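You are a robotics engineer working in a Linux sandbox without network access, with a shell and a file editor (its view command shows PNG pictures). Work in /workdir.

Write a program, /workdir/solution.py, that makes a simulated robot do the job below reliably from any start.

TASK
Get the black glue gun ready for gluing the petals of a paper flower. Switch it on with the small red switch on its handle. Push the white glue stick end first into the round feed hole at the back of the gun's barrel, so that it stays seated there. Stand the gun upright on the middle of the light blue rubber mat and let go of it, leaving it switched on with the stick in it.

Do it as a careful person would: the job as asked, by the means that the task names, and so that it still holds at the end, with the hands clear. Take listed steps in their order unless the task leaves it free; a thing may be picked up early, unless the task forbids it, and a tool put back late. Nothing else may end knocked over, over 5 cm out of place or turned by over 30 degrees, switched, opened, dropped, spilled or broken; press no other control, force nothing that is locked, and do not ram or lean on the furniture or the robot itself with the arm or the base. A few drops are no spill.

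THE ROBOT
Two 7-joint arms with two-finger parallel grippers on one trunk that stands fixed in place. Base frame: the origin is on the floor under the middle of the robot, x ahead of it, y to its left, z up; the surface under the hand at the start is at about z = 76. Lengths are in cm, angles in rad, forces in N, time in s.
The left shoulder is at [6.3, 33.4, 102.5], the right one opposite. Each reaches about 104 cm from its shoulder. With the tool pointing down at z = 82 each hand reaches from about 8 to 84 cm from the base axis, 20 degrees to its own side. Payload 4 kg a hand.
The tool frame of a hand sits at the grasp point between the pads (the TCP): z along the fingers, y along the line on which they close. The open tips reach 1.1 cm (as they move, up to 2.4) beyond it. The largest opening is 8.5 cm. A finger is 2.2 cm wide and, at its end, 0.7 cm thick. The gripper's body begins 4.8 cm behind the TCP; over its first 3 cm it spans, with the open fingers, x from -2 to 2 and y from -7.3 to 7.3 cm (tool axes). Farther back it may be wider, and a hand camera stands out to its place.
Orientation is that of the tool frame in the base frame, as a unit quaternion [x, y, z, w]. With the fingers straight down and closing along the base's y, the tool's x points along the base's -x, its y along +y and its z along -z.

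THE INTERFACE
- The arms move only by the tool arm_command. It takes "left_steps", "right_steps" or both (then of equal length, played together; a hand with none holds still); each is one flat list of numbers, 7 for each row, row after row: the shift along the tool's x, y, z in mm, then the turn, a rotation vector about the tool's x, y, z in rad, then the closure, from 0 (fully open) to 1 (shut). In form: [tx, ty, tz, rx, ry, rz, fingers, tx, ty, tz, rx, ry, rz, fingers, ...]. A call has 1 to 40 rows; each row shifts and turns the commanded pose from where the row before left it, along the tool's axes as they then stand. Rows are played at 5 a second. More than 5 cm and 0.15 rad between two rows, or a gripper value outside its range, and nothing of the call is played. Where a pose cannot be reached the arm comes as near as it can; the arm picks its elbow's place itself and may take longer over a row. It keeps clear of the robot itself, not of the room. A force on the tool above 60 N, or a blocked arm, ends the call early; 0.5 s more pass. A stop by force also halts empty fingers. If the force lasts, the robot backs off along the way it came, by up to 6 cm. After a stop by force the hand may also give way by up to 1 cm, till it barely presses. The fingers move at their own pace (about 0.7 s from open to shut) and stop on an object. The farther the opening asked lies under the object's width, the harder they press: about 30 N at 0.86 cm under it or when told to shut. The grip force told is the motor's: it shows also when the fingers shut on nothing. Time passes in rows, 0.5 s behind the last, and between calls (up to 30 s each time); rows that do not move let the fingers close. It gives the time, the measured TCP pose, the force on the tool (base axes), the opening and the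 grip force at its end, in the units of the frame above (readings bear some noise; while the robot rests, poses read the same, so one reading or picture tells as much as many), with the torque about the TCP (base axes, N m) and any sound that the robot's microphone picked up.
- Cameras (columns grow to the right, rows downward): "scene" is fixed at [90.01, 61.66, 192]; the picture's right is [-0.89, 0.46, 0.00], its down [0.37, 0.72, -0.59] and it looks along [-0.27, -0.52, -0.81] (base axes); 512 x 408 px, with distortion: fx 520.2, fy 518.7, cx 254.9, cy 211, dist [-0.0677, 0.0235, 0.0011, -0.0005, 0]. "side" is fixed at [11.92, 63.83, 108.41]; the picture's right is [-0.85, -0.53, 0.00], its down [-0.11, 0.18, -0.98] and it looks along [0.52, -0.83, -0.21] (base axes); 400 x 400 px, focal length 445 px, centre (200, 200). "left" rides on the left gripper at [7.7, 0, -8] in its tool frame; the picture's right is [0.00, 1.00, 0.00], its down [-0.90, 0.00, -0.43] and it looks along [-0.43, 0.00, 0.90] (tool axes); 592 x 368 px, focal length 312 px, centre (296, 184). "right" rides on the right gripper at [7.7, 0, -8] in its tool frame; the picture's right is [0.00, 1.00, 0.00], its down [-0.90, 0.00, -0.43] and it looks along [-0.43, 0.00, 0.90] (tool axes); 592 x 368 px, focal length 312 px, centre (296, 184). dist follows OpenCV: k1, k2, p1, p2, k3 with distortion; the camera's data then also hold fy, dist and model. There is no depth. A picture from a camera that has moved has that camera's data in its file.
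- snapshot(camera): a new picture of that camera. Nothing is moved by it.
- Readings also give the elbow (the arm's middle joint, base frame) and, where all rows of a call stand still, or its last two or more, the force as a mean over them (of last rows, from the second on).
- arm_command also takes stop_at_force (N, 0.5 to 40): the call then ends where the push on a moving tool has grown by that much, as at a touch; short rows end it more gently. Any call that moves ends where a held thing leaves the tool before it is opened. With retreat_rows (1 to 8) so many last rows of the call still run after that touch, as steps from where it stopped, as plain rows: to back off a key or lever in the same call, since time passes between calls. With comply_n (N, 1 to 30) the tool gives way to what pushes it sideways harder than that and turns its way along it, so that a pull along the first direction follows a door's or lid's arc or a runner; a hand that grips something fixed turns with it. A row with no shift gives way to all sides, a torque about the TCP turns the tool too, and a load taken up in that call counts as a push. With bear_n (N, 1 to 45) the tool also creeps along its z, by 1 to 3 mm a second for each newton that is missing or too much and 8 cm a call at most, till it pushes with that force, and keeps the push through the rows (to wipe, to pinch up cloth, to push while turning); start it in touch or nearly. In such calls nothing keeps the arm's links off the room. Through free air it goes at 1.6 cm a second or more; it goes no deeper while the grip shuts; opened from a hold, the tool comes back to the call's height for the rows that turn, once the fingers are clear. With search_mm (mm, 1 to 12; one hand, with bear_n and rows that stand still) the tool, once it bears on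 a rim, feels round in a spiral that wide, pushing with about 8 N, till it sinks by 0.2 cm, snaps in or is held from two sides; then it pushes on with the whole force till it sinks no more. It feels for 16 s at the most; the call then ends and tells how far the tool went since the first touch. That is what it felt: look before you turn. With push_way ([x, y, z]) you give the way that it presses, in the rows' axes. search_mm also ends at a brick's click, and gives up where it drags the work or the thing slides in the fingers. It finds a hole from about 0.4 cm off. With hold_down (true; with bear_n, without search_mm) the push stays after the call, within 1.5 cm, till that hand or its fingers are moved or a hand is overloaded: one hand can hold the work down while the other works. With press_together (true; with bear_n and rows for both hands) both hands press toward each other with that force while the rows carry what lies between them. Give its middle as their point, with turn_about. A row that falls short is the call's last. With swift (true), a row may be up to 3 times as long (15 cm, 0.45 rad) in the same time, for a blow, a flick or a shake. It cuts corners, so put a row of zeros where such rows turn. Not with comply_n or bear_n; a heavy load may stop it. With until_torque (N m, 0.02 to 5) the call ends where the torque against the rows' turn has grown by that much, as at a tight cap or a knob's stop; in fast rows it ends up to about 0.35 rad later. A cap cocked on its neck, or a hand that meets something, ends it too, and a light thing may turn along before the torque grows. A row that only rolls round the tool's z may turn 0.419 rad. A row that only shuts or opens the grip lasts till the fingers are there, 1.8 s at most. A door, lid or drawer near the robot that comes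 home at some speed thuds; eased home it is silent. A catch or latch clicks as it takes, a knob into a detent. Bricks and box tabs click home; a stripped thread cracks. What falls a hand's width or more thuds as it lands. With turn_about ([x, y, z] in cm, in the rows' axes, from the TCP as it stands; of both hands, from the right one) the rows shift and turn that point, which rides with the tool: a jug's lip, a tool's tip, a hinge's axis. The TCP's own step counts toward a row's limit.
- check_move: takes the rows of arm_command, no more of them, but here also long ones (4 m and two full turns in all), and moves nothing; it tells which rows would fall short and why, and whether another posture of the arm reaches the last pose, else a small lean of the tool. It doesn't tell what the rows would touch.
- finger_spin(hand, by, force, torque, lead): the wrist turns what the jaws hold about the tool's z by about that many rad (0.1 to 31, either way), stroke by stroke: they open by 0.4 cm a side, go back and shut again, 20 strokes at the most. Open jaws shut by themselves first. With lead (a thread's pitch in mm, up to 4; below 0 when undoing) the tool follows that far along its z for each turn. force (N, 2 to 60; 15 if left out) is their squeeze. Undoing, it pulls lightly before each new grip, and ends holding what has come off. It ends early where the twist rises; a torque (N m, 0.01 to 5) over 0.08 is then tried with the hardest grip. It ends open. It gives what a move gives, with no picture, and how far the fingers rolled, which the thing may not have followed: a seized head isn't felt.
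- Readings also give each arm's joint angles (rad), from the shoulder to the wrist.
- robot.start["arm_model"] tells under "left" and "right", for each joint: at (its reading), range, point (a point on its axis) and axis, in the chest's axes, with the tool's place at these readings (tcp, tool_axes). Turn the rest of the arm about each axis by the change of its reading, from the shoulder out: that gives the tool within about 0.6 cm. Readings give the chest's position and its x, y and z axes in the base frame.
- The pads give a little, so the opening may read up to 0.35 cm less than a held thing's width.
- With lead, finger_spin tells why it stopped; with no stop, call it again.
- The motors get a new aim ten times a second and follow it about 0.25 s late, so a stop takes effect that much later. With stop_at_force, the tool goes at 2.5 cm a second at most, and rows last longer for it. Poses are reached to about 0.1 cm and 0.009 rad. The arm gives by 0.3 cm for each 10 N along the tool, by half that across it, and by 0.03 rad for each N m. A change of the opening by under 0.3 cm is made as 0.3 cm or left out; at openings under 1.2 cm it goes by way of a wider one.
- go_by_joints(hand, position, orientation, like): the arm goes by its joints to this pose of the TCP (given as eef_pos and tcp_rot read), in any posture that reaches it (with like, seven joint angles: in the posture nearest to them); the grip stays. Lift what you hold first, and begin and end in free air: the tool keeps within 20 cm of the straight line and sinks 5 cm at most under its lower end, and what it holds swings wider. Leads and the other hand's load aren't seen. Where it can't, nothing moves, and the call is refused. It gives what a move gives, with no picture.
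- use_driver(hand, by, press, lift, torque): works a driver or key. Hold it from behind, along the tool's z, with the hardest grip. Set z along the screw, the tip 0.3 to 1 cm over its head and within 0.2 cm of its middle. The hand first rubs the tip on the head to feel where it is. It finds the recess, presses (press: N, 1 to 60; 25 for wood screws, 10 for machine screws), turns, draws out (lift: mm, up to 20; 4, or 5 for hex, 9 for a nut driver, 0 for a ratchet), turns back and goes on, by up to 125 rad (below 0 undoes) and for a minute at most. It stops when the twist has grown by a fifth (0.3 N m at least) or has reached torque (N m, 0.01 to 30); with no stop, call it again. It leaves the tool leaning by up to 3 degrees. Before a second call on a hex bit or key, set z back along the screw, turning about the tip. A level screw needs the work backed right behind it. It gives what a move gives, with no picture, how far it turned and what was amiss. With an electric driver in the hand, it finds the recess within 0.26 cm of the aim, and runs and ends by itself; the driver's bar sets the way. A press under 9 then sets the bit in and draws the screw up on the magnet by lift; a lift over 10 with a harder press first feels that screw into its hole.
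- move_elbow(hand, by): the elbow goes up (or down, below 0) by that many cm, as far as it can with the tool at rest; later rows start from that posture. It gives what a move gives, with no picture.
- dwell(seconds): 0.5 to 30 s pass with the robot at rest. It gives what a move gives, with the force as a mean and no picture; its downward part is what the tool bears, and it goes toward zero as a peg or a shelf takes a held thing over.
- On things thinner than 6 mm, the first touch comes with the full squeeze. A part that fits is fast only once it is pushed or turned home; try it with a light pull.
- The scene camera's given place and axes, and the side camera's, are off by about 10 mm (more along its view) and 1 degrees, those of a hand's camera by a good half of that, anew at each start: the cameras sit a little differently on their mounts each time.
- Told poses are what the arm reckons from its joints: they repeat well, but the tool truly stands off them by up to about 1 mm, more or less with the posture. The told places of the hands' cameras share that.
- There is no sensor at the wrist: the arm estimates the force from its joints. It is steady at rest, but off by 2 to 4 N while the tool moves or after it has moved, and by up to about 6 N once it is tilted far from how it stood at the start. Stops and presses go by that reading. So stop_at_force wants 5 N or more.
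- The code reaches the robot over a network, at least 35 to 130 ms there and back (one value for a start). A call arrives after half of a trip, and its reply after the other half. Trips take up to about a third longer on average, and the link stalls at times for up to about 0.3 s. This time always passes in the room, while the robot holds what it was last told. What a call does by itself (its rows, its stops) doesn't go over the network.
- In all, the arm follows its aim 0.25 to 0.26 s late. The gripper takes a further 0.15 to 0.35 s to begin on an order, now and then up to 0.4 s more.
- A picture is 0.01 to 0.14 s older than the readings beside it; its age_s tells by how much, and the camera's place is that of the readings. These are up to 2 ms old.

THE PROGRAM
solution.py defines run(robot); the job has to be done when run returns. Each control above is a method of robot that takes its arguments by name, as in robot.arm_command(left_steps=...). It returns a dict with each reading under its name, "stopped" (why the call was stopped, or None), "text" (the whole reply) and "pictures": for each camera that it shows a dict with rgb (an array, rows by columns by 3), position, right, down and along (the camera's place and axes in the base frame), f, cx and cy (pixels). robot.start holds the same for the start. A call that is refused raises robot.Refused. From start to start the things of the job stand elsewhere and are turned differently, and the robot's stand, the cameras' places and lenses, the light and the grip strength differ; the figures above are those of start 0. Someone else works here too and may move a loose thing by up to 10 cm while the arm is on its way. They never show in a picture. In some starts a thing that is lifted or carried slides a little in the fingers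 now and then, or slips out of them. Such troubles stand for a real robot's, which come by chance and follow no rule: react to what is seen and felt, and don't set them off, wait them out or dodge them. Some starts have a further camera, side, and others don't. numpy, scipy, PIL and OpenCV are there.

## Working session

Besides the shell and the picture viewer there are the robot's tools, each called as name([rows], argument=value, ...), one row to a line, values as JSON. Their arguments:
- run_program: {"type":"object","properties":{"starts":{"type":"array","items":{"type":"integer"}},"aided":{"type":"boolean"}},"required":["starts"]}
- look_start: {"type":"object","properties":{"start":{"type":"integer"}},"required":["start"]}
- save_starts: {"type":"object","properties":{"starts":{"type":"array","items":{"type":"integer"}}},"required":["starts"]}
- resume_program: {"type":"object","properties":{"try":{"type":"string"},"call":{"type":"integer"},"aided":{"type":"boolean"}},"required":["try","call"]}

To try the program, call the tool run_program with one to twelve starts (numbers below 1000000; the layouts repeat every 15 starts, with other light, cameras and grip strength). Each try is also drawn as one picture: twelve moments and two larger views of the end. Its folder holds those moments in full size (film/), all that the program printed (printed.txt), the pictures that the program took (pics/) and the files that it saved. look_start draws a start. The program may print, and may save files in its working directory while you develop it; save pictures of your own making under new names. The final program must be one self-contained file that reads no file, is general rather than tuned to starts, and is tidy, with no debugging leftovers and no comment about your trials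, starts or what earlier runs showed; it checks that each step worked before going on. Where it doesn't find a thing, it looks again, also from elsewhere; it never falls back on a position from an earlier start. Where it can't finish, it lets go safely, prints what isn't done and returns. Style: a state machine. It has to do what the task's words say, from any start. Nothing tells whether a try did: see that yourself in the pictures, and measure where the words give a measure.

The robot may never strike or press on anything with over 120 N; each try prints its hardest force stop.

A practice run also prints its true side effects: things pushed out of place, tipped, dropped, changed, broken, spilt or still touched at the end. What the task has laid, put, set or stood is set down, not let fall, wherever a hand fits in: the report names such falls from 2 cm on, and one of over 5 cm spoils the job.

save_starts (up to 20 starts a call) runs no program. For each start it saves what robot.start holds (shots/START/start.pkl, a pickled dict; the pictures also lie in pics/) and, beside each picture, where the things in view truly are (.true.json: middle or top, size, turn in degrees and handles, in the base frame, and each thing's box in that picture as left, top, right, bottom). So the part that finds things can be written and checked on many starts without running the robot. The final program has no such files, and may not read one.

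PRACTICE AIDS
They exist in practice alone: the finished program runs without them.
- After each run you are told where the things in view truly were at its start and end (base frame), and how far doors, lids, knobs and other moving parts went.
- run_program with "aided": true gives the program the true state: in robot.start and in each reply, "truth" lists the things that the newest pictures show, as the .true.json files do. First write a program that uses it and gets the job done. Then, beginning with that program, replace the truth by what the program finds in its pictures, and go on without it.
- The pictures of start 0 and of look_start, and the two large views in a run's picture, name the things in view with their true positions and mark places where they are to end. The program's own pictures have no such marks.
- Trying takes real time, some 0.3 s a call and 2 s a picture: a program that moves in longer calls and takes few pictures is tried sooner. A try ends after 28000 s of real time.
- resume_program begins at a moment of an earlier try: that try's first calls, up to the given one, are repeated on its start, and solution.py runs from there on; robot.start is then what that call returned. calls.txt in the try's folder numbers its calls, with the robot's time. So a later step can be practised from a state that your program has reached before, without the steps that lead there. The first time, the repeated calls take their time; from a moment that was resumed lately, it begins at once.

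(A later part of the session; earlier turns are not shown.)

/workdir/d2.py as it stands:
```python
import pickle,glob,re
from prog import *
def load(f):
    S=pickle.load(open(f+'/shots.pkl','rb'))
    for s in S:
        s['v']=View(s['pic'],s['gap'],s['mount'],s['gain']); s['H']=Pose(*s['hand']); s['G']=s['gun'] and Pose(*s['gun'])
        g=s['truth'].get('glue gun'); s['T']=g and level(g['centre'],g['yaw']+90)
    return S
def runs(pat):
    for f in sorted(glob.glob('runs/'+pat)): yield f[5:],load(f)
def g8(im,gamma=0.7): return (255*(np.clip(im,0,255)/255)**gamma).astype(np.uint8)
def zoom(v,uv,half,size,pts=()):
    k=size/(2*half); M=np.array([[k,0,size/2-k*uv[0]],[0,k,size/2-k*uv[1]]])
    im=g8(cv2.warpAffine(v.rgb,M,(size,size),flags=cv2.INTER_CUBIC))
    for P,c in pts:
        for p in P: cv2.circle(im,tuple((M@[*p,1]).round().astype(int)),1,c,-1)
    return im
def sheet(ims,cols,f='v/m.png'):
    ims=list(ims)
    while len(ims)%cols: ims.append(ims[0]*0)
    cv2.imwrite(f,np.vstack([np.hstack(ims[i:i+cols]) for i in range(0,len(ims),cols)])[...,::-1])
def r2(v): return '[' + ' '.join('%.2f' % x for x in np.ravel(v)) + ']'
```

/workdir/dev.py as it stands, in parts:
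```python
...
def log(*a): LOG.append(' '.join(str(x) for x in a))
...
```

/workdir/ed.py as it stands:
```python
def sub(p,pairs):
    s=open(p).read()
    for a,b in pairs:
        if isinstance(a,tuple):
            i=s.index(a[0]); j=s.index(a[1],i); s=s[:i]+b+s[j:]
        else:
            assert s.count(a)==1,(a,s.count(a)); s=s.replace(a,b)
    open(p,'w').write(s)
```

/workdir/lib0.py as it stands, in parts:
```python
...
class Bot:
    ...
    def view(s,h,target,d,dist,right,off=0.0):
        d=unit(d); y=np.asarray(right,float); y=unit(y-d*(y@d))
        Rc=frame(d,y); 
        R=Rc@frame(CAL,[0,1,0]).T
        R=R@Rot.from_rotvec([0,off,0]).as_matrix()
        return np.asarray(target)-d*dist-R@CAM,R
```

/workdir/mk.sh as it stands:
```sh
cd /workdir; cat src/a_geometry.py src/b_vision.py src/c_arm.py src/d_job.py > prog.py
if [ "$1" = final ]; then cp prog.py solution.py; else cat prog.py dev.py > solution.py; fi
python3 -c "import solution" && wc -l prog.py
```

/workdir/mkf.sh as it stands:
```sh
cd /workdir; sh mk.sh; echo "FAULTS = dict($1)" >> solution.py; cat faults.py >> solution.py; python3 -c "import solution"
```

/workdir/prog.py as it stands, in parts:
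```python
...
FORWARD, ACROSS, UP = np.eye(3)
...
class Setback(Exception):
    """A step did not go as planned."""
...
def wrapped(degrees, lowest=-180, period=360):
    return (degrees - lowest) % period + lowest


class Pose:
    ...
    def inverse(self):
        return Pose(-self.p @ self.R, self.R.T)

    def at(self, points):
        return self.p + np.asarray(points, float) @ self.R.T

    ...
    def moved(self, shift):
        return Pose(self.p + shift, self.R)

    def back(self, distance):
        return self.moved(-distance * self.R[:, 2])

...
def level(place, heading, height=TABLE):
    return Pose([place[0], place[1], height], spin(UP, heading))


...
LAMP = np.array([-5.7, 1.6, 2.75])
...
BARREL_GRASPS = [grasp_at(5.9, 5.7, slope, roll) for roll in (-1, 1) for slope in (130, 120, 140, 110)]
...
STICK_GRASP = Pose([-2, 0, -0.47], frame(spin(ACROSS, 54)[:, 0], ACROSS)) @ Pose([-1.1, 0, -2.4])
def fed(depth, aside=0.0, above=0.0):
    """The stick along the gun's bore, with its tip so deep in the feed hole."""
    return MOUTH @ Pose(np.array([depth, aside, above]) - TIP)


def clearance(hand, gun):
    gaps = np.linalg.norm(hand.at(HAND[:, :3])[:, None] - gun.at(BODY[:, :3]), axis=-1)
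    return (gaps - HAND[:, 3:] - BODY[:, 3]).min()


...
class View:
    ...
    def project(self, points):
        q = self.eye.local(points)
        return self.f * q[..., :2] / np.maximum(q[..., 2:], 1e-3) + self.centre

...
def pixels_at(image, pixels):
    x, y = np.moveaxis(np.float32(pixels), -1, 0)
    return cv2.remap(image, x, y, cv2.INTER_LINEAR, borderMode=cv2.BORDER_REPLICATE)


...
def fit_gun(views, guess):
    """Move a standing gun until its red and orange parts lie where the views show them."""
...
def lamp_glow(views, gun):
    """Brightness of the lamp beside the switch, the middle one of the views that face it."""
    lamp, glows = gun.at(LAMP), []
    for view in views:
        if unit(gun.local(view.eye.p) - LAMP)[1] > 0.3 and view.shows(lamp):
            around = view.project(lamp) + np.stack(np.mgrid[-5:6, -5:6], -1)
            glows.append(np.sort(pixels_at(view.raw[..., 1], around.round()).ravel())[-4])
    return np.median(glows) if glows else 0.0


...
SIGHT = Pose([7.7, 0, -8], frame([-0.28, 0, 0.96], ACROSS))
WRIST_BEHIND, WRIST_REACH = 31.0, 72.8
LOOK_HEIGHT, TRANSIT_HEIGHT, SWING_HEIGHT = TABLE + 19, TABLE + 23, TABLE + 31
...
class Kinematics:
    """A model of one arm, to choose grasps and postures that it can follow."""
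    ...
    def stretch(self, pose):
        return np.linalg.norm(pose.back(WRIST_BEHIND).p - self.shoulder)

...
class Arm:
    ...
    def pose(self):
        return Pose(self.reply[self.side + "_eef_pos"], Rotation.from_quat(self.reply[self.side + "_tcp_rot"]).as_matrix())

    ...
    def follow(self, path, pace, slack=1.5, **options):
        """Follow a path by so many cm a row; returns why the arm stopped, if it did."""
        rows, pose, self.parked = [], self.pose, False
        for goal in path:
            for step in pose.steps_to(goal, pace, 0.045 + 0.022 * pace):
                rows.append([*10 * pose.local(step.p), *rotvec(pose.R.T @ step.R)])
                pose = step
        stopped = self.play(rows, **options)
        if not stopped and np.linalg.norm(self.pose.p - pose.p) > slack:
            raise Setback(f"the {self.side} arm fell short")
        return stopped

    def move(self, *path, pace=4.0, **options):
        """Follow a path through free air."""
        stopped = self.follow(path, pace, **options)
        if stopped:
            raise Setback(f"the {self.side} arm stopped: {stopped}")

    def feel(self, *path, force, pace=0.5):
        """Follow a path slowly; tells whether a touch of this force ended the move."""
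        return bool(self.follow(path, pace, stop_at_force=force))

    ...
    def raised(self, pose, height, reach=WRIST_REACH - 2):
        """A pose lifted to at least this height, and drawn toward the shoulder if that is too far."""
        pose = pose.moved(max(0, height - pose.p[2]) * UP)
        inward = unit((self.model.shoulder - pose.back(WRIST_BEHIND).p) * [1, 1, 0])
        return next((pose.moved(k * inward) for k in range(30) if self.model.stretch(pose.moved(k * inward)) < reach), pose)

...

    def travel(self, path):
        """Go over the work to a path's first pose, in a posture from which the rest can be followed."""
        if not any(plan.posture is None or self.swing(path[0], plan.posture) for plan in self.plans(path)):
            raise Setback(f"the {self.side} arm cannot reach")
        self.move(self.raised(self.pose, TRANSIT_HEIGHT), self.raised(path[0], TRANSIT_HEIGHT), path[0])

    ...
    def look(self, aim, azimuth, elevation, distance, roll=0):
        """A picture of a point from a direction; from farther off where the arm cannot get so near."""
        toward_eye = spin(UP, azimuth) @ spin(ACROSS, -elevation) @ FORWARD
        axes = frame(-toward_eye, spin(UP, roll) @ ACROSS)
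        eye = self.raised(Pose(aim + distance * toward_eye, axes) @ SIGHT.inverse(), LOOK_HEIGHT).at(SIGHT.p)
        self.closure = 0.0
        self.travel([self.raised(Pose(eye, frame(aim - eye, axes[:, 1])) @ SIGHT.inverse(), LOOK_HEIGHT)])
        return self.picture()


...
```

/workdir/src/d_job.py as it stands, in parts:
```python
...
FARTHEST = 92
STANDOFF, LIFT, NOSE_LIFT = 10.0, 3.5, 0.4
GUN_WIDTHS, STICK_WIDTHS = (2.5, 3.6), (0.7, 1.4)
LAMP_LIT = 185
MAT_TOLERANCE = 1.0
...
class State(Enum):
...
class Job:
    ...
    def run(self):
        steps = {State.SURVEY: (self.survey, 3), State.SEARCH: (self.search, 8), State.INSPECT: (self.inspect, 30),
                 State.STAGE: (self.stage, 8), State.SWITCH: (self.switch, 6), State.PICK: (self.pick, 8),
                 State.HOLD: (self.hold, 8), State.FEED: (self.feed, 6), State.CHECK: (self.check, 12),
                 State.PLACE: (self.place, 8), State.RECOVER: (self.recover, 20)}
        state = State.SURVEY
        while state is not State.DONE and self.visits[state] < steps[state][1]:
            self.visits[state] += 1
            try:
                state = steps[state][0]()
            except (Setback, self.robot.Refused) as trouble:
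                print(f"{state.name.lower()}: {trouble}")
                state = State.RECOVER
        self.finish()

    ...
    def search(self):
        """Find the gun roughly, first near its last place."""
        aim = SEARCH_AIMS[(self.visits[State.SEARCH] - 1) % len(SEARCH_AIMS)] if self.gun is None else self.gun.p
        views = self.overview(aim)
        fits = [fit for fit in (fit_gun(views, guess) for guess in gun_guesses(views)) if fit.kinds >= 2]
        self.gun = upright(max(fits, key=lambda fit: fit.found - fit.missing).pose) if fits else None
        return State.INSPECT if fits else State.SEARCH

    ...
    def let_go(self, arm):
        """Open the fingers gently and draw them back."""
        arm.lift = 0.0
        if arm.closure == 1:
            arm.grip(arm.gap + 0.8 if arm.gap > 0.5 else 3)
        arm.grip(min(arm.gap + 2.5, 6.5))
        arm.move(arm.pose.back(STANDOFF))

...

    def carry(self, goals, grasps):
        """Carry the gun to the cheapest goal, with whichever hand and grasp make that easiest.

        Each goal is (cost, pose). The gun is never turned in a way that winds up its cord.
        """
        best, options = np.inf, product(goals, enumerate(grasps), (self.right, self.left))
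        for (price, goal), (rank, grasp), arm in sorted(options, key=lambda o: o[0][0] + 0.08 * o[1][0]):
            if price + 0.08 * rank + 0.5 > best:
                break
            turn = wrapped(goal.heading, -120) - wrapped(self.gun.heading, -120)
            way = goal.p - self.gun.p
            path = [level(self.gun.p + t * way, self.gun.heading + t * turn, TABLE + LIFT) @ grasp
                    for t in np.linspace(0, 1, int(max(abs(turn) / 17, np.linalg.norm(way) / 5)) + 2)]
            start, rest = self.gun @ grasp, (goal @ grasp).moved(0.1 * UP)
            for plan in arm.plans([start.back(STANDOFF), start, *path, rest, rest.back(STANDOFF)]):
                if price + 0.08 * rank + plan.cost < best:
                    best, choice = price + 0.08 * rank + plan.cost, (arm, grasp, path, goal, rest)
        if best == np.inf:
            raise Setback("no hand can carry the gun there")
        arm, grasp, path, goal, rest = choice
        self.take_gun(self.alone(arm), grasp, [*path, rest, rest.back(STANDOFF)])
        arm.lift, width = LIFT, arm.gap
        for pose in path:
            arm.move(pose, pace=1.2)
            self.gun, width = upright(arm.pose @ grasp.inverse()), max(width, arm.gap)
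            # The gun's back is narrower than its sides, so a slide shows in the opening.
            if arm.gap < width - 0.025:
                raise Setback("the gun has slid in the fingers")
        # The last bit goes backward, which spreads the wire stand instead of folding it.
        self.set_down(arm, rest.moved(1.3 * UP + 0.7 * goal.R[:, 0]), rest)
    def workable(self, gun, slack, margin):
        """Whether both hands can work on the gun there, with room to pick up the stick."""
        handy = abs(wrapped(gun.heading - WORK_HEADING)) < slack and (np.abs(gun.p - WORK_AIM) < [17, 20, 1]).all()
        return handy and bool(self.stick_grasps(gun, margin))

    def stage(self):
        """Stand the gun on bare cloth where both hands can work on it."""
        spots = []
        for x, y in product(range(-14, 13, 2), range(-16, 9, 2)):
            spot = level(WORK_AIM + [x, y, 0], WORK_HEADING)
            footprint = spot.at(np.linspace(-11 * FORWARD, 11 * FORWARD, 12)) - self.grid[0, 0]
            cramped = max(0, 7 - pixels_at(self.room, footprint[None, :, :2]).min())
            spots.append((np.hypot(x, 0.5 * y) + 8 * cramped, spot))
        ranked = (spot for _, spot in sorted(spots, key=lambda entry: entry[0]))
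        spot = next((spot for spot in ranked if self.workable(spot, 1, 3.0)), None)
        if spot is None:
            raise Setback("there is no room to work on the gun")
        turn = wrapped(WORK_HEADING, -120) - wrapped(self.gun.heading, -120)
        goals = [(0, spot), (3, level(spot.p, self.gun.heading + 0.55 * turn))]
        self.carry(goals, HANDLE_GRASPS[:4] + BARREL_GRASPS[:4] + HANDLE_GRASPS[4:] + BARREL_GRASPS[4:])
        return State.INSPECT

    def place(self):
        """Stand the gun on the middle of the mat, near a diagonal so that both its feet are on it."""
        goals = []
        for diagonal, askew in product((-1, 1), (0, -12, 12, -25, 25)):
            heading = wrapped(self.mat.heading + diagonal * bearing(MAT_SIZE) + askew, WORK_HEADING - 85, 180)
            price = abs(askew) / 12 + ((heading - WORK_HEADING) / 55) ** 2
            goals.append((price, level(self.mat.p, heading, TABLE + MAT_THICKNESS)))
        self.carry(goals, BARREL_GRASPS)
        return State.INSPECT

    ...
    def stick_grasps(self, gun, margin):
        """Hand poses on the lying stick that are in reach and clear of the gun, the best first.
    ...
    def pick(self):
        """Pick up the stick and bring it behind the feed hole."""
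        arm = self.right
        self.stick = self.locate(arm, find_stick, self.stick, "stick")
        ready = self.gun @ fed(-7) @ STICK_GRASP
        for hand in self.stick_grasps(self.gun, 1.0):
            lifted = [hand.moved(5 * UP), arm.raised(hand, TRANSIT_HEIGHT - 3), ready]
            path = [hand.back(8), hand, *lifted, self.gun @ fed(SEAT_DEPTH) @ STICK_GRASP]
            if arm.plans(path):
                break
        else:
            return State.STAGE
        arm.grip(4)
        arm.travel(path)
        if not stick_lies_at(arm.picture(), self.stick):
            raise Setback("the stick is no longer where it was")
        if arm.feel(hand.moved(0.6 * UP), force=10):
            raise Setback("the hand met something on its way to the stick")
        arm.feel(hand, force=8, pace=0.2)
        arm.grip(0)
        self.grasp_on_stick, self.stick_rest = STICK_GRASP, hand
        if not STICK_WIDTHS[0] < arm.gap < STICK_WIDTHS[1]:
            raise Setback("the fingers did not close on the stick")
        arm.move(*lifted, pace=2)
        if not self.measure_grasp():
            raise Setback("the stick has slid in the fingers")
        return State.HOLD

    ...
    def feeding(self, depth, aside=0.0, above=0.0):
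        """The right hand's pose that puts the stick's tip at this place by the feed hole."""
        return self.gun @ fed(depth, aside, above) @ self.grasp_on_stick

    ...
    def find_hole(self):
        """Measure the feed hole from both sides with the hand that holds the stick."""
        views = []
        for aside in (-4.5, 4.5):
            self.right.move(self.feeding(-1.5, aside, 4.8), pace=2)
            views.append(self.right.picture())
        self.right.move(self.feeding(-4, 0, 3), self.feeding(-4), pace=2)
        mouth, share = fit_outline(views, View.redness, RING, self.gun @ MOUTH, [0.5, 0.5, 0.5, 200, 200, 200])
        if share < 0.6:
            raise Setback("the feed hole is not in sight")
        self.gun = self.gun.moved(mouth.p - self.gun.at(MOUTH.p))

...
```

```bash
cd /workdir; f=runs/024_start64; n=$(grep -n 'no longer where' $f/log.txt | head -1 | cut -d: -f1); sed -n "$((n-8)),$((n+36))p" $f/log.txt | grep -v '^ = ' | cut -c1-150;  echo; f=runs/024_start65; n=$(grep -n 'did not close' $f/log.txt | head -1 | cut -d: -f1); sed -n "$((n-16)),\$p" $f/log.txt | grep -v 'snap\|fit_gun' | cut -c1-150 | awk '/^== inspect/{s=1} /^== (pick|hold|feed|place|check|stage|recover)/{s=0} !s || /^ = |whiteness/' | head -120
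```

```text
  . find_stick [60.05 2.00 90.00]
!!  FAULT stick
   #105 176.8 r n1  [59.75 1.39 97.77] F [0.1, 1.6, -0.5] gap 4.08 
   #106 178.2 r n3  [53.84 -2.44 106.96] F [0.4, 1.0, -1.1] gap 4.08 
   #107 194.0 r JOINTS  [47.12 -1.74 106.99] F [0.1, 1.0, -0.4] gap 4.08 
   #108 196.2 r n8  [53.56 7.29 85.27] F [-0.1, 0.9, 0.5] gap 4.08 
   #109 snap 31 right
  . fit_outline whiteness share 0.00 shift [0.00 0.00 0.00] turn [0.00 0.00 0.00] at [55.76 0.33 76.55]
!!  pick Setback('the stick is no longer where it was')
== recover call 109 t 196
   #110 197.4 r n1  [53.51 7.26 85.15] F [0.4, 0.6, 0.0] gap 6.55 
   #111 199.6 r n3  [52.61 9.79 88.96] F [0.5, 0.6, -0.8] gap 6.55  right hand out of reach, approached as far as the arm can: r
!!  recover Setback('the right arm fell short')
== recover call 111 t 200
   #112 200.3 r n1  [52.60 9.79 88.95] F [0.4, 0.7, -0.9] gap 6.55 
   #113 201.7 r n3  [52.35 10.27 89.78] F [-0.8, 0.8, -1.3] gap 6.55  right hand out of reach, approached as far as the arm can: r
!!  recover Setback('the right arm fell short')
== recover call 113 t 202
   #114 202.5 r n1  [52.35 10.26 89.79] F [-0.7, 0.7, -1.3] gap 6.55 
   #115 203.6 r n3  [52.08 10.70 90.49] F [0.2, 0.4, -0.8] gap 6.55  right hand out of reach, approached as far as the arm can: r
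!!  recover Setback('the right arm fell short')
== recover call 115 t 204
   #116 204.3 r n1  [52.08 10.70 90.50] F [0.2, 0.4, -0.8] gap 6.55 
   #117 205.4 r n3  [51.88 11.17 91.30] F [0.1, 0.8, -2.4] gap 6.55  right hand out of reach, approached as far as the arm can: r
!!  recover Setback('the right arm fell short')
== recover call 117 t 205
   #118 206.2 r n1  [51.88 11.17 91.30] F [0.1, 0.8, -2.3] gap 6.55 
   #119 207.3 r n3  [51.66 11.59 92.03] F [0.1, -0.7, -1.4] gap 6.55  right hand out of reach, approached as far as the arm can: r
!!  recover Setback('the right arm fell short')
== recover call 119 t 207
   #120 208.1 r n1  [51.66 11.60 92.04] F [0.1, -0.7, -1.4] gap 6.55 
   #121 209.2 r n3  [51.42 12.03 92.77] F [-0.7, 0.1, -0.9] gap 6.55  right hand out of reach, approached as far as the arm can: r
!!  recover Setback('the right arm fell short')
== recover call 121 t 209
   #122 209.9 r n1  [51.41 12.03 92.76] F [-0.7, 0.1, -0.8] gap 6.55 
   #123 211.0 r n3  [51.08 12.46 93.57] F [-0.1, 0.2, -1.4] gap 6.55  right hand out of reach, approached as far as the arm can: r
!!  recover Setback('the right arm fell short')

   #263 523.5 r n5  [61.80 -12.00 107.69] F [0.1, 0.4, -0.8] gap 8.48 
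   #265 525.1 r n5  [64.97 -23.14 107.32] F [-0.1, 1.0, -1.1] gap 8.48 
  . find_stick [69.49 -28.20 53.13]
   #267 527.5 r n6  [68.84 -28.32 97.86] F [-1.7, 2.2, -0.3] gap 8.48 
  . find_stick [69.41 -28.06 53.29]
   #269 529.3 r n1  [68.83 -28.31 97.87] F [-1.6, 2.3, -0.4] gap 3.97 
   #270 532.8 r n14  [65.17 -33.82 85.04] F [0.0, 1.9, 0.1] gap 3.97 
  . fit_outline whiteness share 1.00 shift [-0.32 0.02 -0.00] turn [0.00 0.17 -0.05] at [69.20 -28.30 76.55]
   #272 536.6 r n15 10 [68.01 -30.29 79.63] F [-1.5, -0.8, 6.2] gap 3.99 
   #273 538.1 r n5 8 [68.09 -30.38 79.56] F [-2.0, 0.0, 0.5] gap 3.97 STOP stopped in row 5 (right hand): the force on the tool changed
   #274 539.5 r n1  [67.90 -30.27 79.60] F [2.1, 0.3, -0.4] gap 0.0 
!!  pick Setback('the fingers did not close on the stick')
 = cpu 1.3 gun ('[66.44 -11.27]', 87) err [0.43 -0.01 0.00] [0.00 0.00 1.24] tilt 1 stand 2.8 on True loaded False stick [69.41 -28.06 53.29] mat [49.
== recover call 274 t 540
   #275 540.9 r n1  [67.90 -30.27 79.60] F [0.7, 0.5, 1.0] gap 3.0 
   #276 542.3 r n1  [67.90 -30.27 79.60] F [0.5, 1.5, 0.8] gap 5.48 
   #277 543.5 r n3  [64.47 -35.02 87.69] F [1.2, 2.3, -1.4] gap 5.48 
 = cpu 0.0 gun ('[66.44 -11.27]', 87) err [0.43 -0.01 0.00] [0.00 0.00 1.24] tilt 1 stand 2.8 on True loaded False stick [69.41 -28.06 53.29] mat [49.
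  . fit_outline whiteness share 0.22 shift [-0.45 1.02 1.38] turn [-0.00 -27.64 21.60] at [65.44 -12.26 89.09]
 = cpu 2.1 gun ('[66.49 -11.29]', 87) err [0.42 -0.06 0.00] [0.00 0.00 1.29] tilt 1 stand 2.8 on True loaded False stick [69.41 -28.06 53.29] mat [49.
== pick call 284 t 554
   #285 559.6 l n16  [37.96 39.99 108.15] F [-0.1, -2.2, -0.9] gap 8.53 
   #286 563.0 r n11  [68.78 -28.11 97.68] F [0.6, 1.0, -0.6] gap 8.48 
  . find_stick [69.37 -28.01 53.47]
   #288 564.5 r n1  [68.81 -28.04 97.72] F [0.2, 0.3, -1.4] gap 4.03 
   #289 568.0 r n14  [65.06 -33.88 85.15] F [-1.0, 0.8, 0.5] gap 4.03 
  . fit_outline whiteness share 1.00 shift [-0.38 0.09 -0.00] turn [-0.00 0.17 0.02] at [69.07 -28.26 76.55]
   #291 571.9 r n16 10 [67.93 -30.19 79.37] F [-0.6, -0.6, -0.1] gap 4.03 
   #292 573.4 r n4 8 [67.88 -30.26 79.33] F [-1.0, 0.6, 1.3] gap 4.03 STOP stopped in row 4 (right hand): the force on the tool changed
   #293 575.0 r n1  [67.95 -30.32 79.54] F [0.3, -0.3, 3.9] gap 0.0 
!!  pick Setback('the fingers did not close on the stick')
 = cpu 0.3 gun ('[66.49 -11.29]', 87) err [0.42 -0.06 0.00] [0.00 0.00 1.29] tilt 1 stand 2.8 on True loaded False stick [69.37 -28.01 53.47] mat [49.
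== recover call 293 t 575
   #294 576.8 r n1  [67.95 -30.33 79.55] F [0.1, 1.0, -0.6] gap 3.0 
   #295 577.9 r n1  [67.96 -30.33 79.55] F [0.1, 1.1, -0.5] gap 5.48 
   #296 579.1 r n3  [64.41 -34.95 87.43] F [-0.3, 1.8, -1.2] gap 5.48 
 = cpu 0.0 gun ('[66.49 -11.29]', 87) err [0.42 -0.06 0.00] [0.00 0.00 1.29] tilt 1 stand 2.8 on True loaded False stick [69.37 -28.01 53.47] mat [49.
  . fit_outline whiteness share 0.21 shift [-0.54 0.92 1.21] turn [-0.00 -28.29 19.76] at [65.57 -12.46 89.02]
 = cpu 1.9 gun ('[66.50 -11.29]', 87) err [0.42 -0.07 0.00] [0.00 0.00 1.39] tilt 1 stand 2.8 on True loaded False stick [69.37 -28.01 53.47] mat [49.
== pick call 305 t 591
   #306 597.1 l n16  [38.10 40.06 108.19] F [-1.2, -1.5, -0.9] gap 8.53 
   #307 600.7 r n11  [68.63 -28.09 97.57] F [0.7, 0.3, -0.5] gap 8.48 
  . find_stick [69.46 -28.03 53.75]
   #309 602.4 r n1  [68.63 -28.10 97.59] F [0.6, 0.3, -0.3] gap 3.99 
   #310 605.9 r n14  [65.16 -33.86 85.14] F [-0.2, 1.3, 0.1] gap 3.99 
  . fit_outline whiteness share 1.00 shift [-0.38 0.02 -0.00] turn [-0.00 0.22 -0.00] at [69.22 -28.33 76.55]
   #312 609.8 r n16 10 [67.94 -30.17 79.26] F [-1.4, 1.9, 1.0] gap 3.99 
   #313 611.2 r n4 8 [68.09 -30.14 79.13] F [-2.0, -1.3, 7.6] gap 4.03 
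   #314 612.6 r n1  [68.12 -30.15 79.08] F [1.2, 0.1, 3.9] gap 1.01 
   #315 616.5 r n21  [66.70 -23.43 97.06] F [1.4, 0.0, 0.0] gap 0.0 STOP heard: thud stopped in row 18 (right hand): the held thing left the tool
!!  pick Setback('the right arm stopped: stopped in row 18 (right hand): the held thing left the tool; the commanded pose is now the measured one')
 = cpu 0.3 gun ('[66.50 -11.29]', 87) err [0.42 -0.07 0.00] [0.00 0.00 1.39] tilt 1 stand 2.8 on True loaded False stick [69.46 -28.03 53.75] mat [49.
== recover call 315 t 616
   #316 617.9 r n1  [66.71 -23.42 97.04] F [0.7, 0.0, -0.4] gap 3.0 
   #317 619.0 r n1  [66.72 -23.42 97.05] F [0.8, 0.0, -0.4] gap 5.48 
   #318 620.2 r n3  [65.85 -24.52 106.96] F [1.8, 0.1, 0.8] gap 5.48 
 = cpu 0.0 gun ('[66.50 -11.29]', 87) err [0.42 -0.07 0.00] [0.00 0.00 1.39] tilt 1 stand 2.8 on True loaded False stick [69.46 -28.03 53.75] mat [49.
  . fit_outline whiteness share 0.23 shift [0.93 -0.53 -0.20] turn [-0.00 10.58 -11.86] at [67.01 -12.13 87.03]
 = cpu 2.0 gun ('[66.47 -11.29]', 87) err [0.41 -0.04 0.00] [0.00 0.00 1.20] tilt 1 stand 2.8 on True loaded False stick [69.46 -28.03 53.75] mat [49.
== pick call 325 t 630
   #326 635.6 l n16  [38.18 40.09 108.04] F [-1.7, -2.1, -1.2] gap 8.53 
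   #327 639.5 r n12  [68.77 -28.22 97.54] F [0.6, -0.2, 0.0] gap 8.48 
  . find_stick [70.08 -22.83 83.66]
   #329 641.1 r n4  [68.74 -23.12 98.12] F [0.7, -0.1, -0.2] gap 8.48 
  . find_stick [70.08 -22.87 83.66]
   #331 642.8 r n1  [68.72 -23.10 98.11] F [0.5, 1.1, 0.1] gap 3.99 
   #332 646.9 r n17  [69.31 -30.08 85.10] F [-0.8, 1.6, 0.2] gap 3.99 
  . fit_outline whiteness share 0.75 shift [-0.37 0.15 -0.00] turn [-0.00 0.14 0.31] at [69.89 -23.22 76.55]
   #334 650.8 r n16 10 [69.81 -25.38 79.15] F [-0.7, 0.6, 0.2] gap 3.99 
   #335 652.1 r n3 8 [69.83 -25.38 78.74] F [-0.7, -0.5, -0.9] gap 3.99 
   #336 653.5 r n1  [69.88 -25.34 78.76] F [-1.6, 1.1, -0.2] gap 1.07 
   #337 657.9 r n19  [66.06 -19.97 98.28] F [-0.1, 0.5, 0.0] gap 1.07 
  . fit_outline whiteness share 0.98 shift [-0.38 0.13 0.07] turn [-0.00 0.02 1.11] at [65.93 -19.83 95.32]
 = cpu 0.5 gun ('[66.47 -11.29]', 87) err [0.41 -0.04 0.00] [0.00 0.00 1.20] tilt 1 stand 2.8 on True loaded False stick [70.08 -22.87 83.66] mat [49.
== hold call 338 t 658
   #339 659.4 l n1  [38.16 40.10 108.01] F [-1.5, 0.0, -0.2] gap 6.51 
   #340 660.2 l n1  [38.16 40.10 108.01] F [-1.5, 0.0, -0.2] gap 6.51 
   #341 674.8 l JOINTS  [65.10 1.67 106.98] F [-1.4, -0.5, 0.0] gap 6.51 
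   #342 676.7 l n7  [67.15 1.40 89.75] F [-0.1, -1.3, -0.1] gap 6.51 
  . gun_is_at (np.True_, [('nozzle', 0.18)])
   #344 681.6 l n21 10 [66.85 -5.15 82.07] F [-0.9, -0.3, 1.4] gap 6.51 
   #345 683.0 l n1  [66.83 -5.16 82.06] F [-1.6, 0.1, 1.3] gap 3.09 
   #346 684.2 l n3  [66.88 -5.13 82.37] F [-2.0, 0.5, -3.4] gap 3.09 
 = cpu 0.2 gun ('[66.47 -11.29]', 87) err [0.41 0.06 0.00] [0.00 0.00 1.20] tilt 1 stand 2.8 on True loaded False stick [70.08 -22.87 83.66] mat [49.6
== feed call 346 t 684
   #347 685.9 r n5  [70.79 -12.64 97.54] F [-1.0, -1.0, 0.1] gap 1.07  TIP [-1.46 -4.33 4.73]
   #349 687.9 r n5  [62.10 -12.15 97.81] F [0.7, 0.5, 0.2] gap 1.07  TIP [-1.60 4.42 4.98]
   #351 689.5 r n5  [66.31 -17.46 95.76] F [0.2, 0.7, -0.3] gap 1.07  TIP [-3.89 -0.01 -0.01]
  . fit_outline redness share 1.00 shift [-0.66 -0.02 0.07] turn [-0.00 -0.00 -0.01] at [66.49 -11.27 87.21]
  . fit_outline whiteness share 1.00 shift [-0.08 -0.02 -0.04] turn [0.00 0.17 -0.28] at [66.24 -17.39 92.82]
   #353 691.0 r n3  [66.38 -16.56 95.14] F [0.9, -0.7, -0.3] gap 1.07  TIP [-2.22 -0.06 0.02]
   #354 692.0 r n2  [66.38 -16.26 94.88] F [0.6, 0.4, 0.1] gap 1.07  TIP [-1.83 -0.05 0.04]
   #355 692.9 r n2  [66.39 -16.02 94.55] F [0.2, 0.0, 0.4] gap 1.07  TIP [-1.43 -0.05 -0.03]
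   #356 693.9 r n2  [66.36 -15.69 94.28] F [0.4, -0.6, -0.6] gap 1.07  TIP [-1.00 -0.00 -0.00]
   #357 699.6 r n25 5 [66.50 -13.99 92.54] F [-0.3, -1.3, 0.6] gap 1.07  TIP [1.43 -0.06 -0.08]
   #358 704.0 r n19 6 [66.60 -12.73 91.48] F [-0.3, -3.9, 4.4] gap 1.07  TIP [3.07 -0.11 -0.03]
  . fit_outline whiteness share 0.96 shift [-0.24 0.04 0.22] turn [0.00 -1.71 -0.13] at [66.49 -12.70 88.86]
   #360 705.4 r n1  [66.58 -12.54 91.26] F [-0.4, -0.7, 0.8] gap 1.85 
   #361 706.6 r n1  [66.58 -12.55 91.26] F [-0.4, -0.6, 0.8] gap 4.37 
   #362 707.8 r n3  [66.50 -11.27 101.21] F [-0.3, -0.1, -1.4] gap 4.37 
   #363 710.7 r n11  [37.96 -39.91 107.90] F [1.1, 2.2, -0.7] gap 4.37 
   #364 711.5 l n1 5 [66.85 -5.16 82.08] F [-1.3, 0.0, -2.9] gap 3.09 
   #365 712.7 l n1  [66.85 -5.16 82.08] F [-1.5, -0.4, -2.3] gap 3.93 
   #366 713.9 l n1  [66.85 -5.16 82.09] F [-1.4, -0.4, -2.2] gap 6.4 
   #367 715.2 l n3  [67.14 1.32 89.77] F [-1.3, 0.1, -1.0] gap 6.4 
 = cpu 0.5 gun ('[66.46 -11.72]', 87) err [-0.02 0.03 0.51] [0.00 0.00 1.20] tilt 1 stand 2.8 on True loaded False stick [70.08 -22.87 83.66] mat [49.
  . fit_outline whiteness share 0.83 shift [-0.07 0.00 0.22] turn [0.00 -1.61 2.50] at [66.50 -12.77 88.07]
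 = cpu 2.1 gun ('[66.63 -11.45]', 87) err [0.26 -0.11 0.00] [0.00 0.00 0.60] tilt 1 stand 2.8 on True loaded True stick [70.08 -22.87 83.66] mat [49.6
== check call 375 t 733
!!  FAULT last_mat
   #376 736.8 l n8  [55.67 8.93 96.98] F [-2.7, 0.5, -0.3] gap 8.53 
  . find_mat [49.82 15.04 126.00]
   #378 739.0 l n4  [50.64 14.97 97.06] F [-0.7, 0.7, 0.1] gap 8.53 
  . find_mat [49.82 15.04 126.00]
 = cpu 1.5 gun ('[66.63 -11.45]', 87) err [0.26 -0.11 0.00] [0.00 0.00 0.60] tilt 1 stand 2.8 on True loaded True stick [70.08 -22.87 83.66] mat [49.8
!!  FAULT mat
== place call 379 t 739
   #380 741.2 l n1  [50.66 14.96 97.06] F [-0.6, 0.9, 0.0] gap 6.51 
   #381 745.5 l n18  [67.37 1.11 89.72] F [-1.4, -0.1, -1.4] gap 6.51 
  . gun_is_at (np.True_, [('nozzle', 0.35)])
```

```bash
cd /workdir; f=runs/024_start65; n=$(grep -n '== place call 379' $f/log.txt | head -1 | cut -d: -f1); sed -n "$((n+4)),\$p" $f/log.txt | grep -v 'snap' | cut -c1-150; cat > t1.py <<'E'
from d2 import *
f=glob.glob('runs/024*start65*')[0]; S=load(f)
sel=[s for s in S if s['call'] in (268,271,290,311)]+S[-3:]
sheet([cv2.resize(g8(s['v'].rgb),(370,230)) for s in sel],4,'v/a1.png')
E
python3 t1.py
```

```text
  . gun_is_at (np.True_, [('nozzle', 0.35)])
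   #383 750.5 l n20 10 [66.97 -5.33 82.11] F [-1.0, 0.5, -0.9] gap 6.51 
   #384 752.0 l n1  [66.97 -5.32 82.11] F [-1.2, 0.8, -0.8] gap 3.09 
   #385 753.4 l n3  [67.00 -5.25 85.53] F [-1.0, 0.1, -4.4] gap 3.09 
   #386 754.8 l n4  [65.21 -1.40 85.54] F [-0.8, -0.4, -3.3] gap 3.09 
!!  FAULT drop_place
   #387 755.9 l n1  [65.23 -1.38 85.58] F [-2.4, 0.3, -0.5] gap 3.59  heard: thud
   #388 757.3 l n1  [65.38 -1.27 85.84] F [-0.9, 0.9, 1.6] gap 0.0 
!!  place Setback('the gun has slid in the fingers')
 = cpu 0.1 gun ('[64.97 -7.48]', 86) err [1.54 -0.49 0.00] [0.00 0.00 7.21] tilt 1 stand 23.3 on True loaded True stick [70.08 -22.87 83.66] mat [55.6
== recover call 388 t 757
   #389 758.5 l n1  [65.25 -1.32 85.60] F [-1.5, -0.7, -1.7] gap 3.0 
   #390 759.9 l n1  [65.26 -1.32 85.60] F [-1.5, -0.7, -1.7] gap 5.48 
   #391 761.2 l n3  [65.69 5.08 93.26] F [-1.3, 0.6, -0.4] gap 5.48 
 = cpu 0.0 gun ('[64.97 -7.48]', 86) err [1.54 0.07 -0.00] [0.00 0.00 9.21] tilt 0 stand 27.4 on True loaded True stick [70.08 -22.87 83.66] mat [55.6
== inspect call 391 t 761
   #392 764.6 l n14  [61.62 5.23 100.69] F [-0.7, 0.4, -2.4] gap 8.48 
   #394 766.5 l n6  [55.39 -2.25 101.66] F [-1.0, -1.9, -1.5] gap 8.48 
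   #396 768.5 l n6  [55.80 -11.54 101.66] F [-0.3, 0.7, 0.7] gap 8.48 
  . fit_gun [64.90 -8.72 75.87] 78 found 14 missing 0 kinds 5 [0.33 -0.15 -0.13] [0.20 0.18 1.00]
  . fit_gun [64.90 -8.72 75.87] 78 found 14 missing 0 kinds 5 [0.33 -0.15 -0.13] [0.20 0.18 1.00]
  . fit_gun [63.75 -2.50 76.21] -90 found 5 missing 5 kinds 4 [6.14 2.58 0.20] [-0.66 -3.31 -167.40]
  . fit_outline whiteness share 0.31 shift [0.94 -0.04 -0.37] turn [-0.00 22.40 -1.39] at [64.80 -9.54 86.86]
 = cpu 1.8 gun ('[64.92 -8.71]', 78) err [0.33 -0.15 -0.00] [0.00 0.00 1.00] tilt 0 stand 27.4 on True loaded False stick [70.08 -22.87 83.66] mat [55
== recover call 397 t 768
 = cpu 0.0 gun ('[64.92 -8.71]', 78) err [0.33 -0.15 -0.00] [0.00 0.00 1.00] tilt 0 stand 27.4 on True loaded False stick [70.08 -22.87 83.66] mat [55
   #398 773.8 l n15  [37.85 39.93 108.28] F [-0.8, -1.0, -1.1] gap 8.48 
END t 774 {'SURVEY': 1, 'SEARCH': 1, 'INSPECT': 16, 'STAGE': 3, 'RECOVER': 11, 'SWITCH': 2, 'PICK': 8, 'HOLD': 3, 'FEED': 2, 'CHECK': 1, 'PLACE': 1}Traceback (most recent call last):
  File "/workdir/t1.py", line 2, in <module>
    f=glob.glob('runs/024*start65*')[0]; S=load(f)
                                           ~~~~^^^
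  File "/workdir/d2.py", line 6, in load
    s['v']=View(s['pic'],s['gap'],s['mount'],s['gain']); s['H']=Pose(*s['hand']); s['G']=s['gun'] and Pose(*s['gun'])
           ~~~~^^^^^^^^^^^^^^^^^^^^^^^^^^^^^^^^^^^^^^^^
  File "/workdir/prog.py", line 186, in __init__
    self.eye = self.told.nudged(mount)
               ~~~~~~~~~~~~~~~~^^^^^^^
  File "/workdir/prog.py", line 90, in nudged
    return self @ Pose(x[:3], rotmat(x[3:]))
                       ~^^^^
TypeError: 'NoneType' object is not subscriptable
```

View /workdir/v/a1.png

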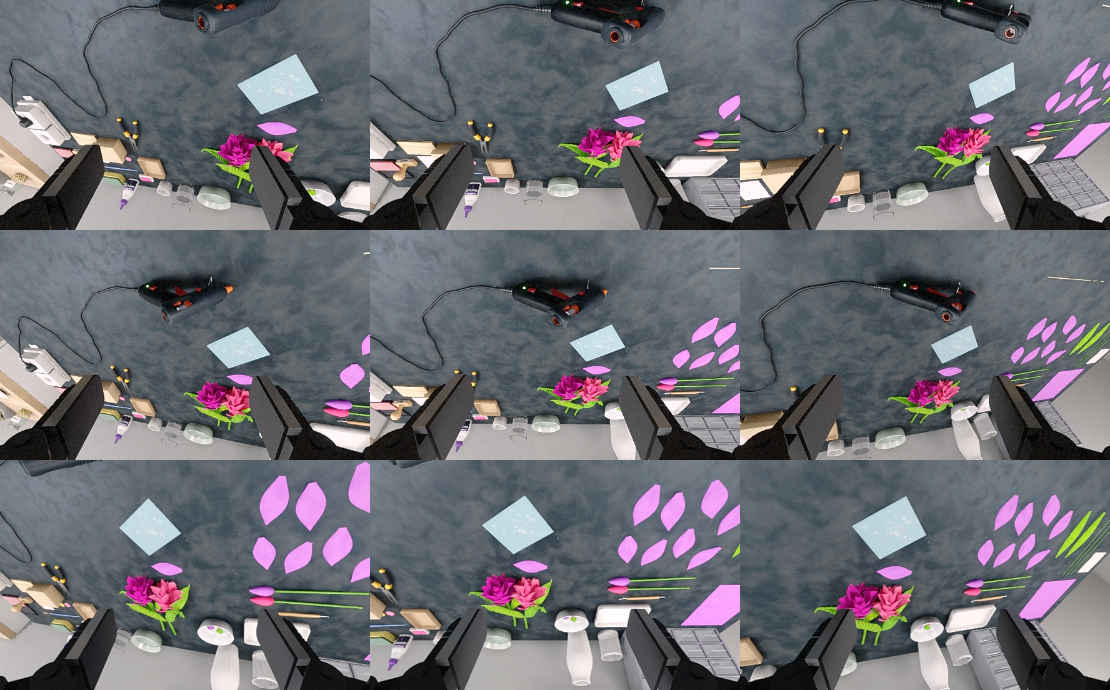

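```bash
cd /workdir; sed -i "s/    S=pickle.load(open(f+'\/shots.pkl','rb'))/    S=[s for s in pickle.load(open(f+'\/shots.pkl','rb')) if s['mount'] is not None]/" d2.py; cat > t1.py <<'E'
from d2 import *
rows=[]
for f in sorted(glob.glob('runs/01[5-8]*')+glob.glob('runs/02[2-4]*')):
    try: S=load(f)
    except Exception as e: continue
    L=open(f+'/log.txt').read().split('\n')
    clicks=[int(re.search(r'#(\d+)',l).group(1)) for l in L if 'click' in l]
    I=[s for s in S if s['state']=='inspect']
    i=0
    while i+2<len(I):
        T=I[i:i+3]
        if T[2]['call']-T[0]['call']>12 or len({t['cam'] for t in T})>1 or any(np.linalg.norm(t['G'].p-T[0]['G'].p)>0 for t in T): i+=1; continue
        i+=3
        g=T[0]['G']
        if abs(wrapped(g.heading-90))>25 or T[0]['cam']!='right': continue
        V=[t['v'] for t in T]; fit=fit_gun(V,g)
        if fit.found<8: continue
        on=bool(clicks) and T[0]['call']>clicks[0]
        lamp=fit.pose.at(LAMP)
        crops=[pixels_at(v.raw,(v.project(lamp)+np.stack(np.mgrid[-12:13,-12:13][::-1],-1)).round()) for v in V]
        rows.append(dict(f=f,on=on,crops=crops,gain=T[0]['gain'],glow=lamp_glow(V,fit.pose),call=T[0]['call'],nclick=len(clicks)))
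pickle.dump(rows,open('lamps.pkl','wb'))
for on in (False,True): print(on,sorted(int(r['glow']) for r in rows if r['on']==on))
off=sorted([r for r in rows if not r['on']],key=lambda r:-r['glow'])[:16]; on=sorted([r for r in rows if r['on']],key=lambda r:r['glow']); on=on[:12]+on[-4:]
sheet([cv2.resize(np.uint8(np.hstack(r['crops'])),(270,90),interpolation=cv2.INTER_NEAREST) for r in off+on],4,'v/a1.png')
print({r['nclick'] for r in rows})
E
python3 t1.py
```

```text
False [69, 70, 74, 75, 77, 84, 84, 86, 90, 91, 92, 92, 93, 97, 97, 99, 101, 102, 104, 104, 107, 108, 109, 109, 109, 111, 112, 112, 113, 114, 115, 115, 116, 117, 119, 119, 123, 127, 128, 135, 135, 136, 138, 140, 143, 147, 149, 152, 153, 157, 161, 166, 176, 196, 228]
True [212, 237, 237, 238, 239, 239, 240, 242, 243, 244, 245, 246, 246, 247, 249, 249, 250, 250, 250, 251, 251, 251, 253, 254, 254, 255, 255, 255, 255, 255, 255, 255, 255, 255, 255, 255, 255, 255, 255, 255, 255, 255, 255, 255, 255, 255, 255, 255, 255, 255, 255, 255, 255, 255, 255, 255, 255, 255, 255, 255, 255, 255, 255, 255, 255, 255, 255, 255, 255, 255, 255, 255, 255, 255, 255, 255, 255, 255, 255, 255, 255, 255]
{0, 1}
```

View /workdir/v/a1.png

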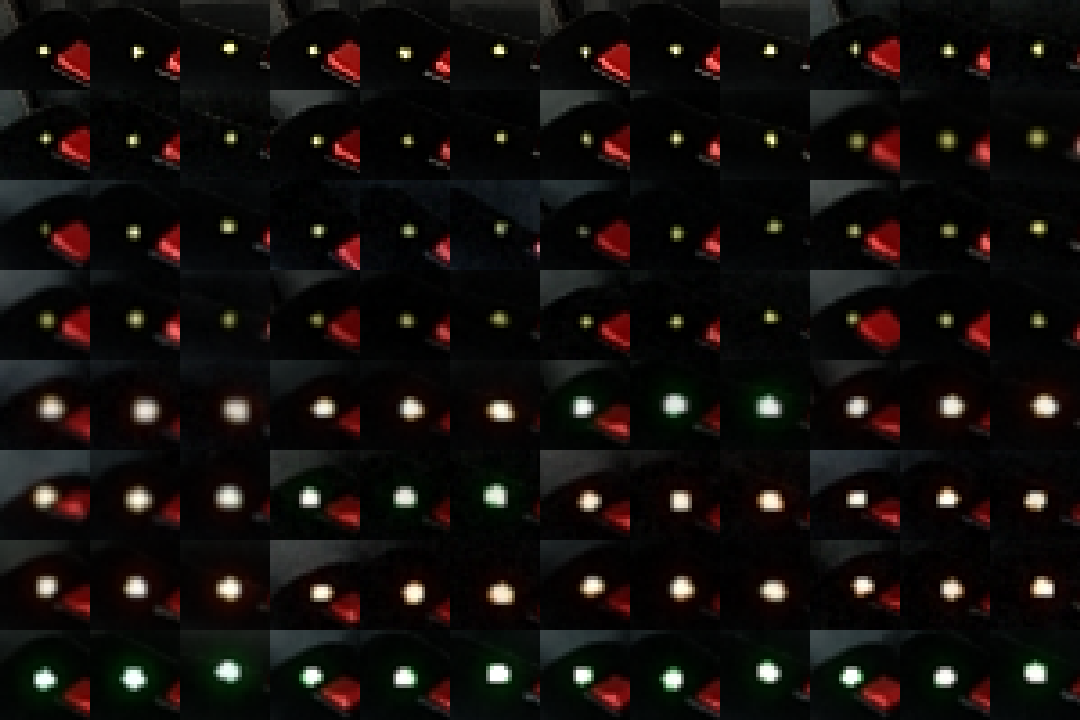

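```bash
cd /workdir; cat > t1.py <<'E'
import pickle,numpy as np
rows=pickle.load(open('lamps.pkl','rb'))
def m(r,k):
    out=[]
    for c in r['crops']:
        w=c[7:18,7:18]
        out.append({'b10':np.sort(w[...,2].ravel())[-10:].mean(),'min12':np.sort(w.min(2).ravel())[-12:].mean(),'b8':np.sort(w[...,2].ravel())[-8]}[k])
    return np.median(out)
for k in ('b10','min12','b8'):
    off=sorted(int(m(r,k)) for r in rows if not r['on']); on=sorted(int(m(r,k)) for r in rows if r['on'])
    print(k,off[0],off[-6:],'|',on[:6],on[-1])
E
python3 t1.py
```

```text
b10 41 [90, 102, 105, 112, 123, 123] | [193, 213, 213, 214, 215, 217] 255
min12 37 [79, 89, 93, 97, 104, 105] | [187, 207, 210, 210, 211, 211] 255
b8 14 [54, 55, 60, 61, 62, 67] | [184, 202, 206, 207, 207, 209] 255
```

```bash
cd /workdir; cat > t1.py <<'E'
import glob,re
z=[]
for f in glob.glob('runs/01[78]*/log.txt')+glob.glob('runs/02[2-4]*/log.txt'):
    for l in open(f):
        m=re.search(r' r n\d+ 8 \[\S+ \S+ (\S+)\]',l)
        if m: z.append((float(m.group(1)),'S' if 'STOP' in l else ''))
print(' '.join('%.2f%s'%a for a in sorted(z)))
from prog import *
print((level((0,0),0,76.55)@STICK_GRASP).p)
E
python3 t1.py
cat > t3.py <<'E'
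from ed import sub
sub('src/b_vision.py',[
('''    """Brightness of the lamp beside the switch, the middle one of the views that face it."""''','''    """How much blue the lamp beside the switch shows: it is a small yellow dot when off, a white blot when lit."""'''),
("glows.append(np.sort(pixels_at(view.raw[..., 1], around.round()).ravel())[-4])","glows.append(np.sort(pixels_at(view.raw[..., 2], around.round()).ravel())[-8])"),
])
sub('src/c_arm.py',[
("    def travel(self, path):","    def travel(self, path, **options):"),
("self.raised(path[0], TRANSIT_HEIGHT), path[0])","self.raised(path[0], TRANSIT_HEIGHT), path[0], **options)"),
("@ SIGHT.inverse(), LOOK_HEIGHT)])","@ SIGHT.inverse(), LOOK_HEIGHT)], slack=10)"),
('''        """Follow a path by so many cm a row; returns why the arm stopped, if it did."""''','''        """Follow a path by so many cm a row, to within the slack; returns why the arm stopped, if it did."""'''),
])
sub('src/d_job.py',[
("LAMP_LIT = 185","LAMP_LIT = 125"),
("STANDOFF, LIFT, NOSE_LIFT = 10.0, 3.5, 0.4","STANDOFF, STAGE_LIFT, PLACE_LIFT, NOSE_LIFT = 10.0, 3.5, 2.2, 0.4"),
("        arm.move(arm.pose.back(STANDOFF))","        arm.move(arm.pose.back(STANDOFF), slack=STANDOFF)"),
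("def carry(self, goals, grasps):","def carry(self, goals, grasps, lift):"),
("TABLE + LIFT) @ grasp","TABLE + lift) @ grasp"),
("arm.lift, width = LIFT, arm.gap","arm.lift, width = lift, arm.gap"),
("HANDLE_GRASPS[4:] + BARREL_GRASPS[4:])","HANDLE_GRASPS[4:] + BARREL_GRASPS[4:], STAGE_LIFT)"),
("self.carry(goals, BARREL_GRASPS)","self.carry(goals, BARREL_GRASPS, PLACE_LIFT)"),
("        return handy and bool(self.stick_grasps(gun, margin))","        in_reach = self.right.model.stretch(gun @ READY) < WRIST_REACH - margin\n        return handy and in_reach and bool(self.stick_grasps(gun, margin))"),
('''        ready = self.gun @ fed(-7) @ STICK_GRASP
        for hand in self.stick_grasps(self.gun, 1.0):
            lifted = [hand.moved(5 * UP), arm.raised(hand, TRANSIT_HEIGHT - 3), ready]
''','''        hands = self.stick_grasps(self.gun, 1.0)
        for hand in hands if self.visits[State.PICK] % 2 else reversed(hands):
            lifted = [hand.moved(5 * UP), arm.raised(hand, TRANSIT_HEIGHT - 3), self.gun @ READY]
'''),
('''        """Pick up the stick and bring it behind the feed hole."""''','''        """Pick up the stick, by its other end each time, and bring it behind the feed hole."""'''),
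('''        arm.feel(hand, force=8, pace=0.2)
''','''        if arm.feel(hand, force=8, pace=0.2) and arm.pose.p[2] > hand.p[2] + 0.3 or arm.pose.p[2] > hand.p[2] + 0.35:
            raise Setback("the fingers did not get down beside the stick")
'''),
("self.right.move(self.feeding(-1.5, aside, 4.8), pace=2)","self.right.move(self.feeding(-1.5, aside, 4.8), pace=2, slack=5)"),
('''(self.inspect, 30),
                 State.STAGE: (self.stage, 8), State.SWITCH: (self.switch, 6), State.PICK: (self.pick, 8),
                 State.HOLD: (self.hold, 8), State.FEED: (self.feed, 6), State.CHECK: (self.check, 12),
                 State.PLACE: (self.place, 8), State.RECOVER: (self.recover, 20)}''','''(self.inspect, 50),
                 State.STAGE: (self.stage, 10), State.SWITCH: (self.switch, 6), State.PICK: (self.pick, 14),
                 State.HOLD: (self.hold, 10), State.FEED: (self.feed, 8), State.CHECK: (self.check, 12),
                 State.PLACE: (self.place, 10), State.RECOVER: (self.recover, 30)}'''),
])
sub('src/d_job.py',[('''        if arm.feel(hand, force=8, pace=0.2) and arm.pose.p[2] > hand.p[2] + 0.3 or arm.pose.p[2] > hand.p[2] + 0.35:
''','''        arm.feel(hand, force=8, pace=0.2)
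        if arm.pose.p[2] > hand.p[2] + 0.3:
''')])
sub('src/a_geometry.py',[
('''def clearance(hand, gun):''','''READY = fed(-7) @ STICK_GRASP


def clearance(hand, gun):''')])
E
python3 t3.py; sh mk.sh; python3 - <<'E'
import pickle,glob
from d2 import *
st=pickle.load(open('shots/0/start.pkl','rb')); k=Kinematics(st,'right')
for x in (50,54,58,62,66,70): print(x,[round(k.stretch(level((x,y),90)@READY),1) for y in (-16,-8,0,8,16)])
E
```

```text
78.57 78.61 78.61 78.61 78.62 78.62 78.63 78.63 78.64 78.65 78.65 78.65 78.65 78.65 78.65 78.66 78.66 78.66 78.66 78.66 78.66 78.66 78.67 78.67 78.67 78.67 78.67 78.67 78.67 78.68 78.68 78.68 78.68 78.68 78.69 78.69 78.69 78.69 78.69 78.69 78.69 78.70 78.70 78.70 78.70 78.70 78.71 78.71 78.71 78.71 78.72 78.73 78.73 78.73 78.73 78.74 78.74 78.74 78.74 78.74 78.74 78.75 78.77 78.79 78.94 78.97 79.13 79.33S 79.56S
[-2.52076591  0.         78.66820456]
1166 prog.py
50 [np.float64(53.2), np.float64(55.7), np.float64(59.1), np.float64(63.4), np.float64(68.4)]
54 [np.float64(56.6), np.float64(58.9), np.float64(62.2), np.float64(66.3), np.float64(71.1)]
58 [np.float64(60.0), np.float64(62.2), np.float64(65.4), np.float64(69.3), np.float64(73.8)]
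62 [np.float64(63.6), np.float64(65.6), np.float64(68.6), np.float64(72.3), np.float64(76.7)]
66 [np.float64(67.1), np.float64(69.1), np.float64(71.9), np.float64(75.5), np.float64(79.7)]
70 [np.float64(70.7), np.float64(72.6), np.float64(75.3), np.float64(78.7), np.float64(82.8)]
```

```bash
cd /workdir; sed -i 's/hand.p\[2\] + 0.3:/hand.p[2] + 0.38:/' src/d_job.py
sh mkf.sh "gun1=.3,gun2=.3,gun3=.3,gun4=.3,mat=.4,last_mat=.3,last_stick=.3,stick=.3,drop_stick=.5,drop_stick2=.4,drop_stage=.5,drop_place=.5"
```

```text
1166 prog.py
```

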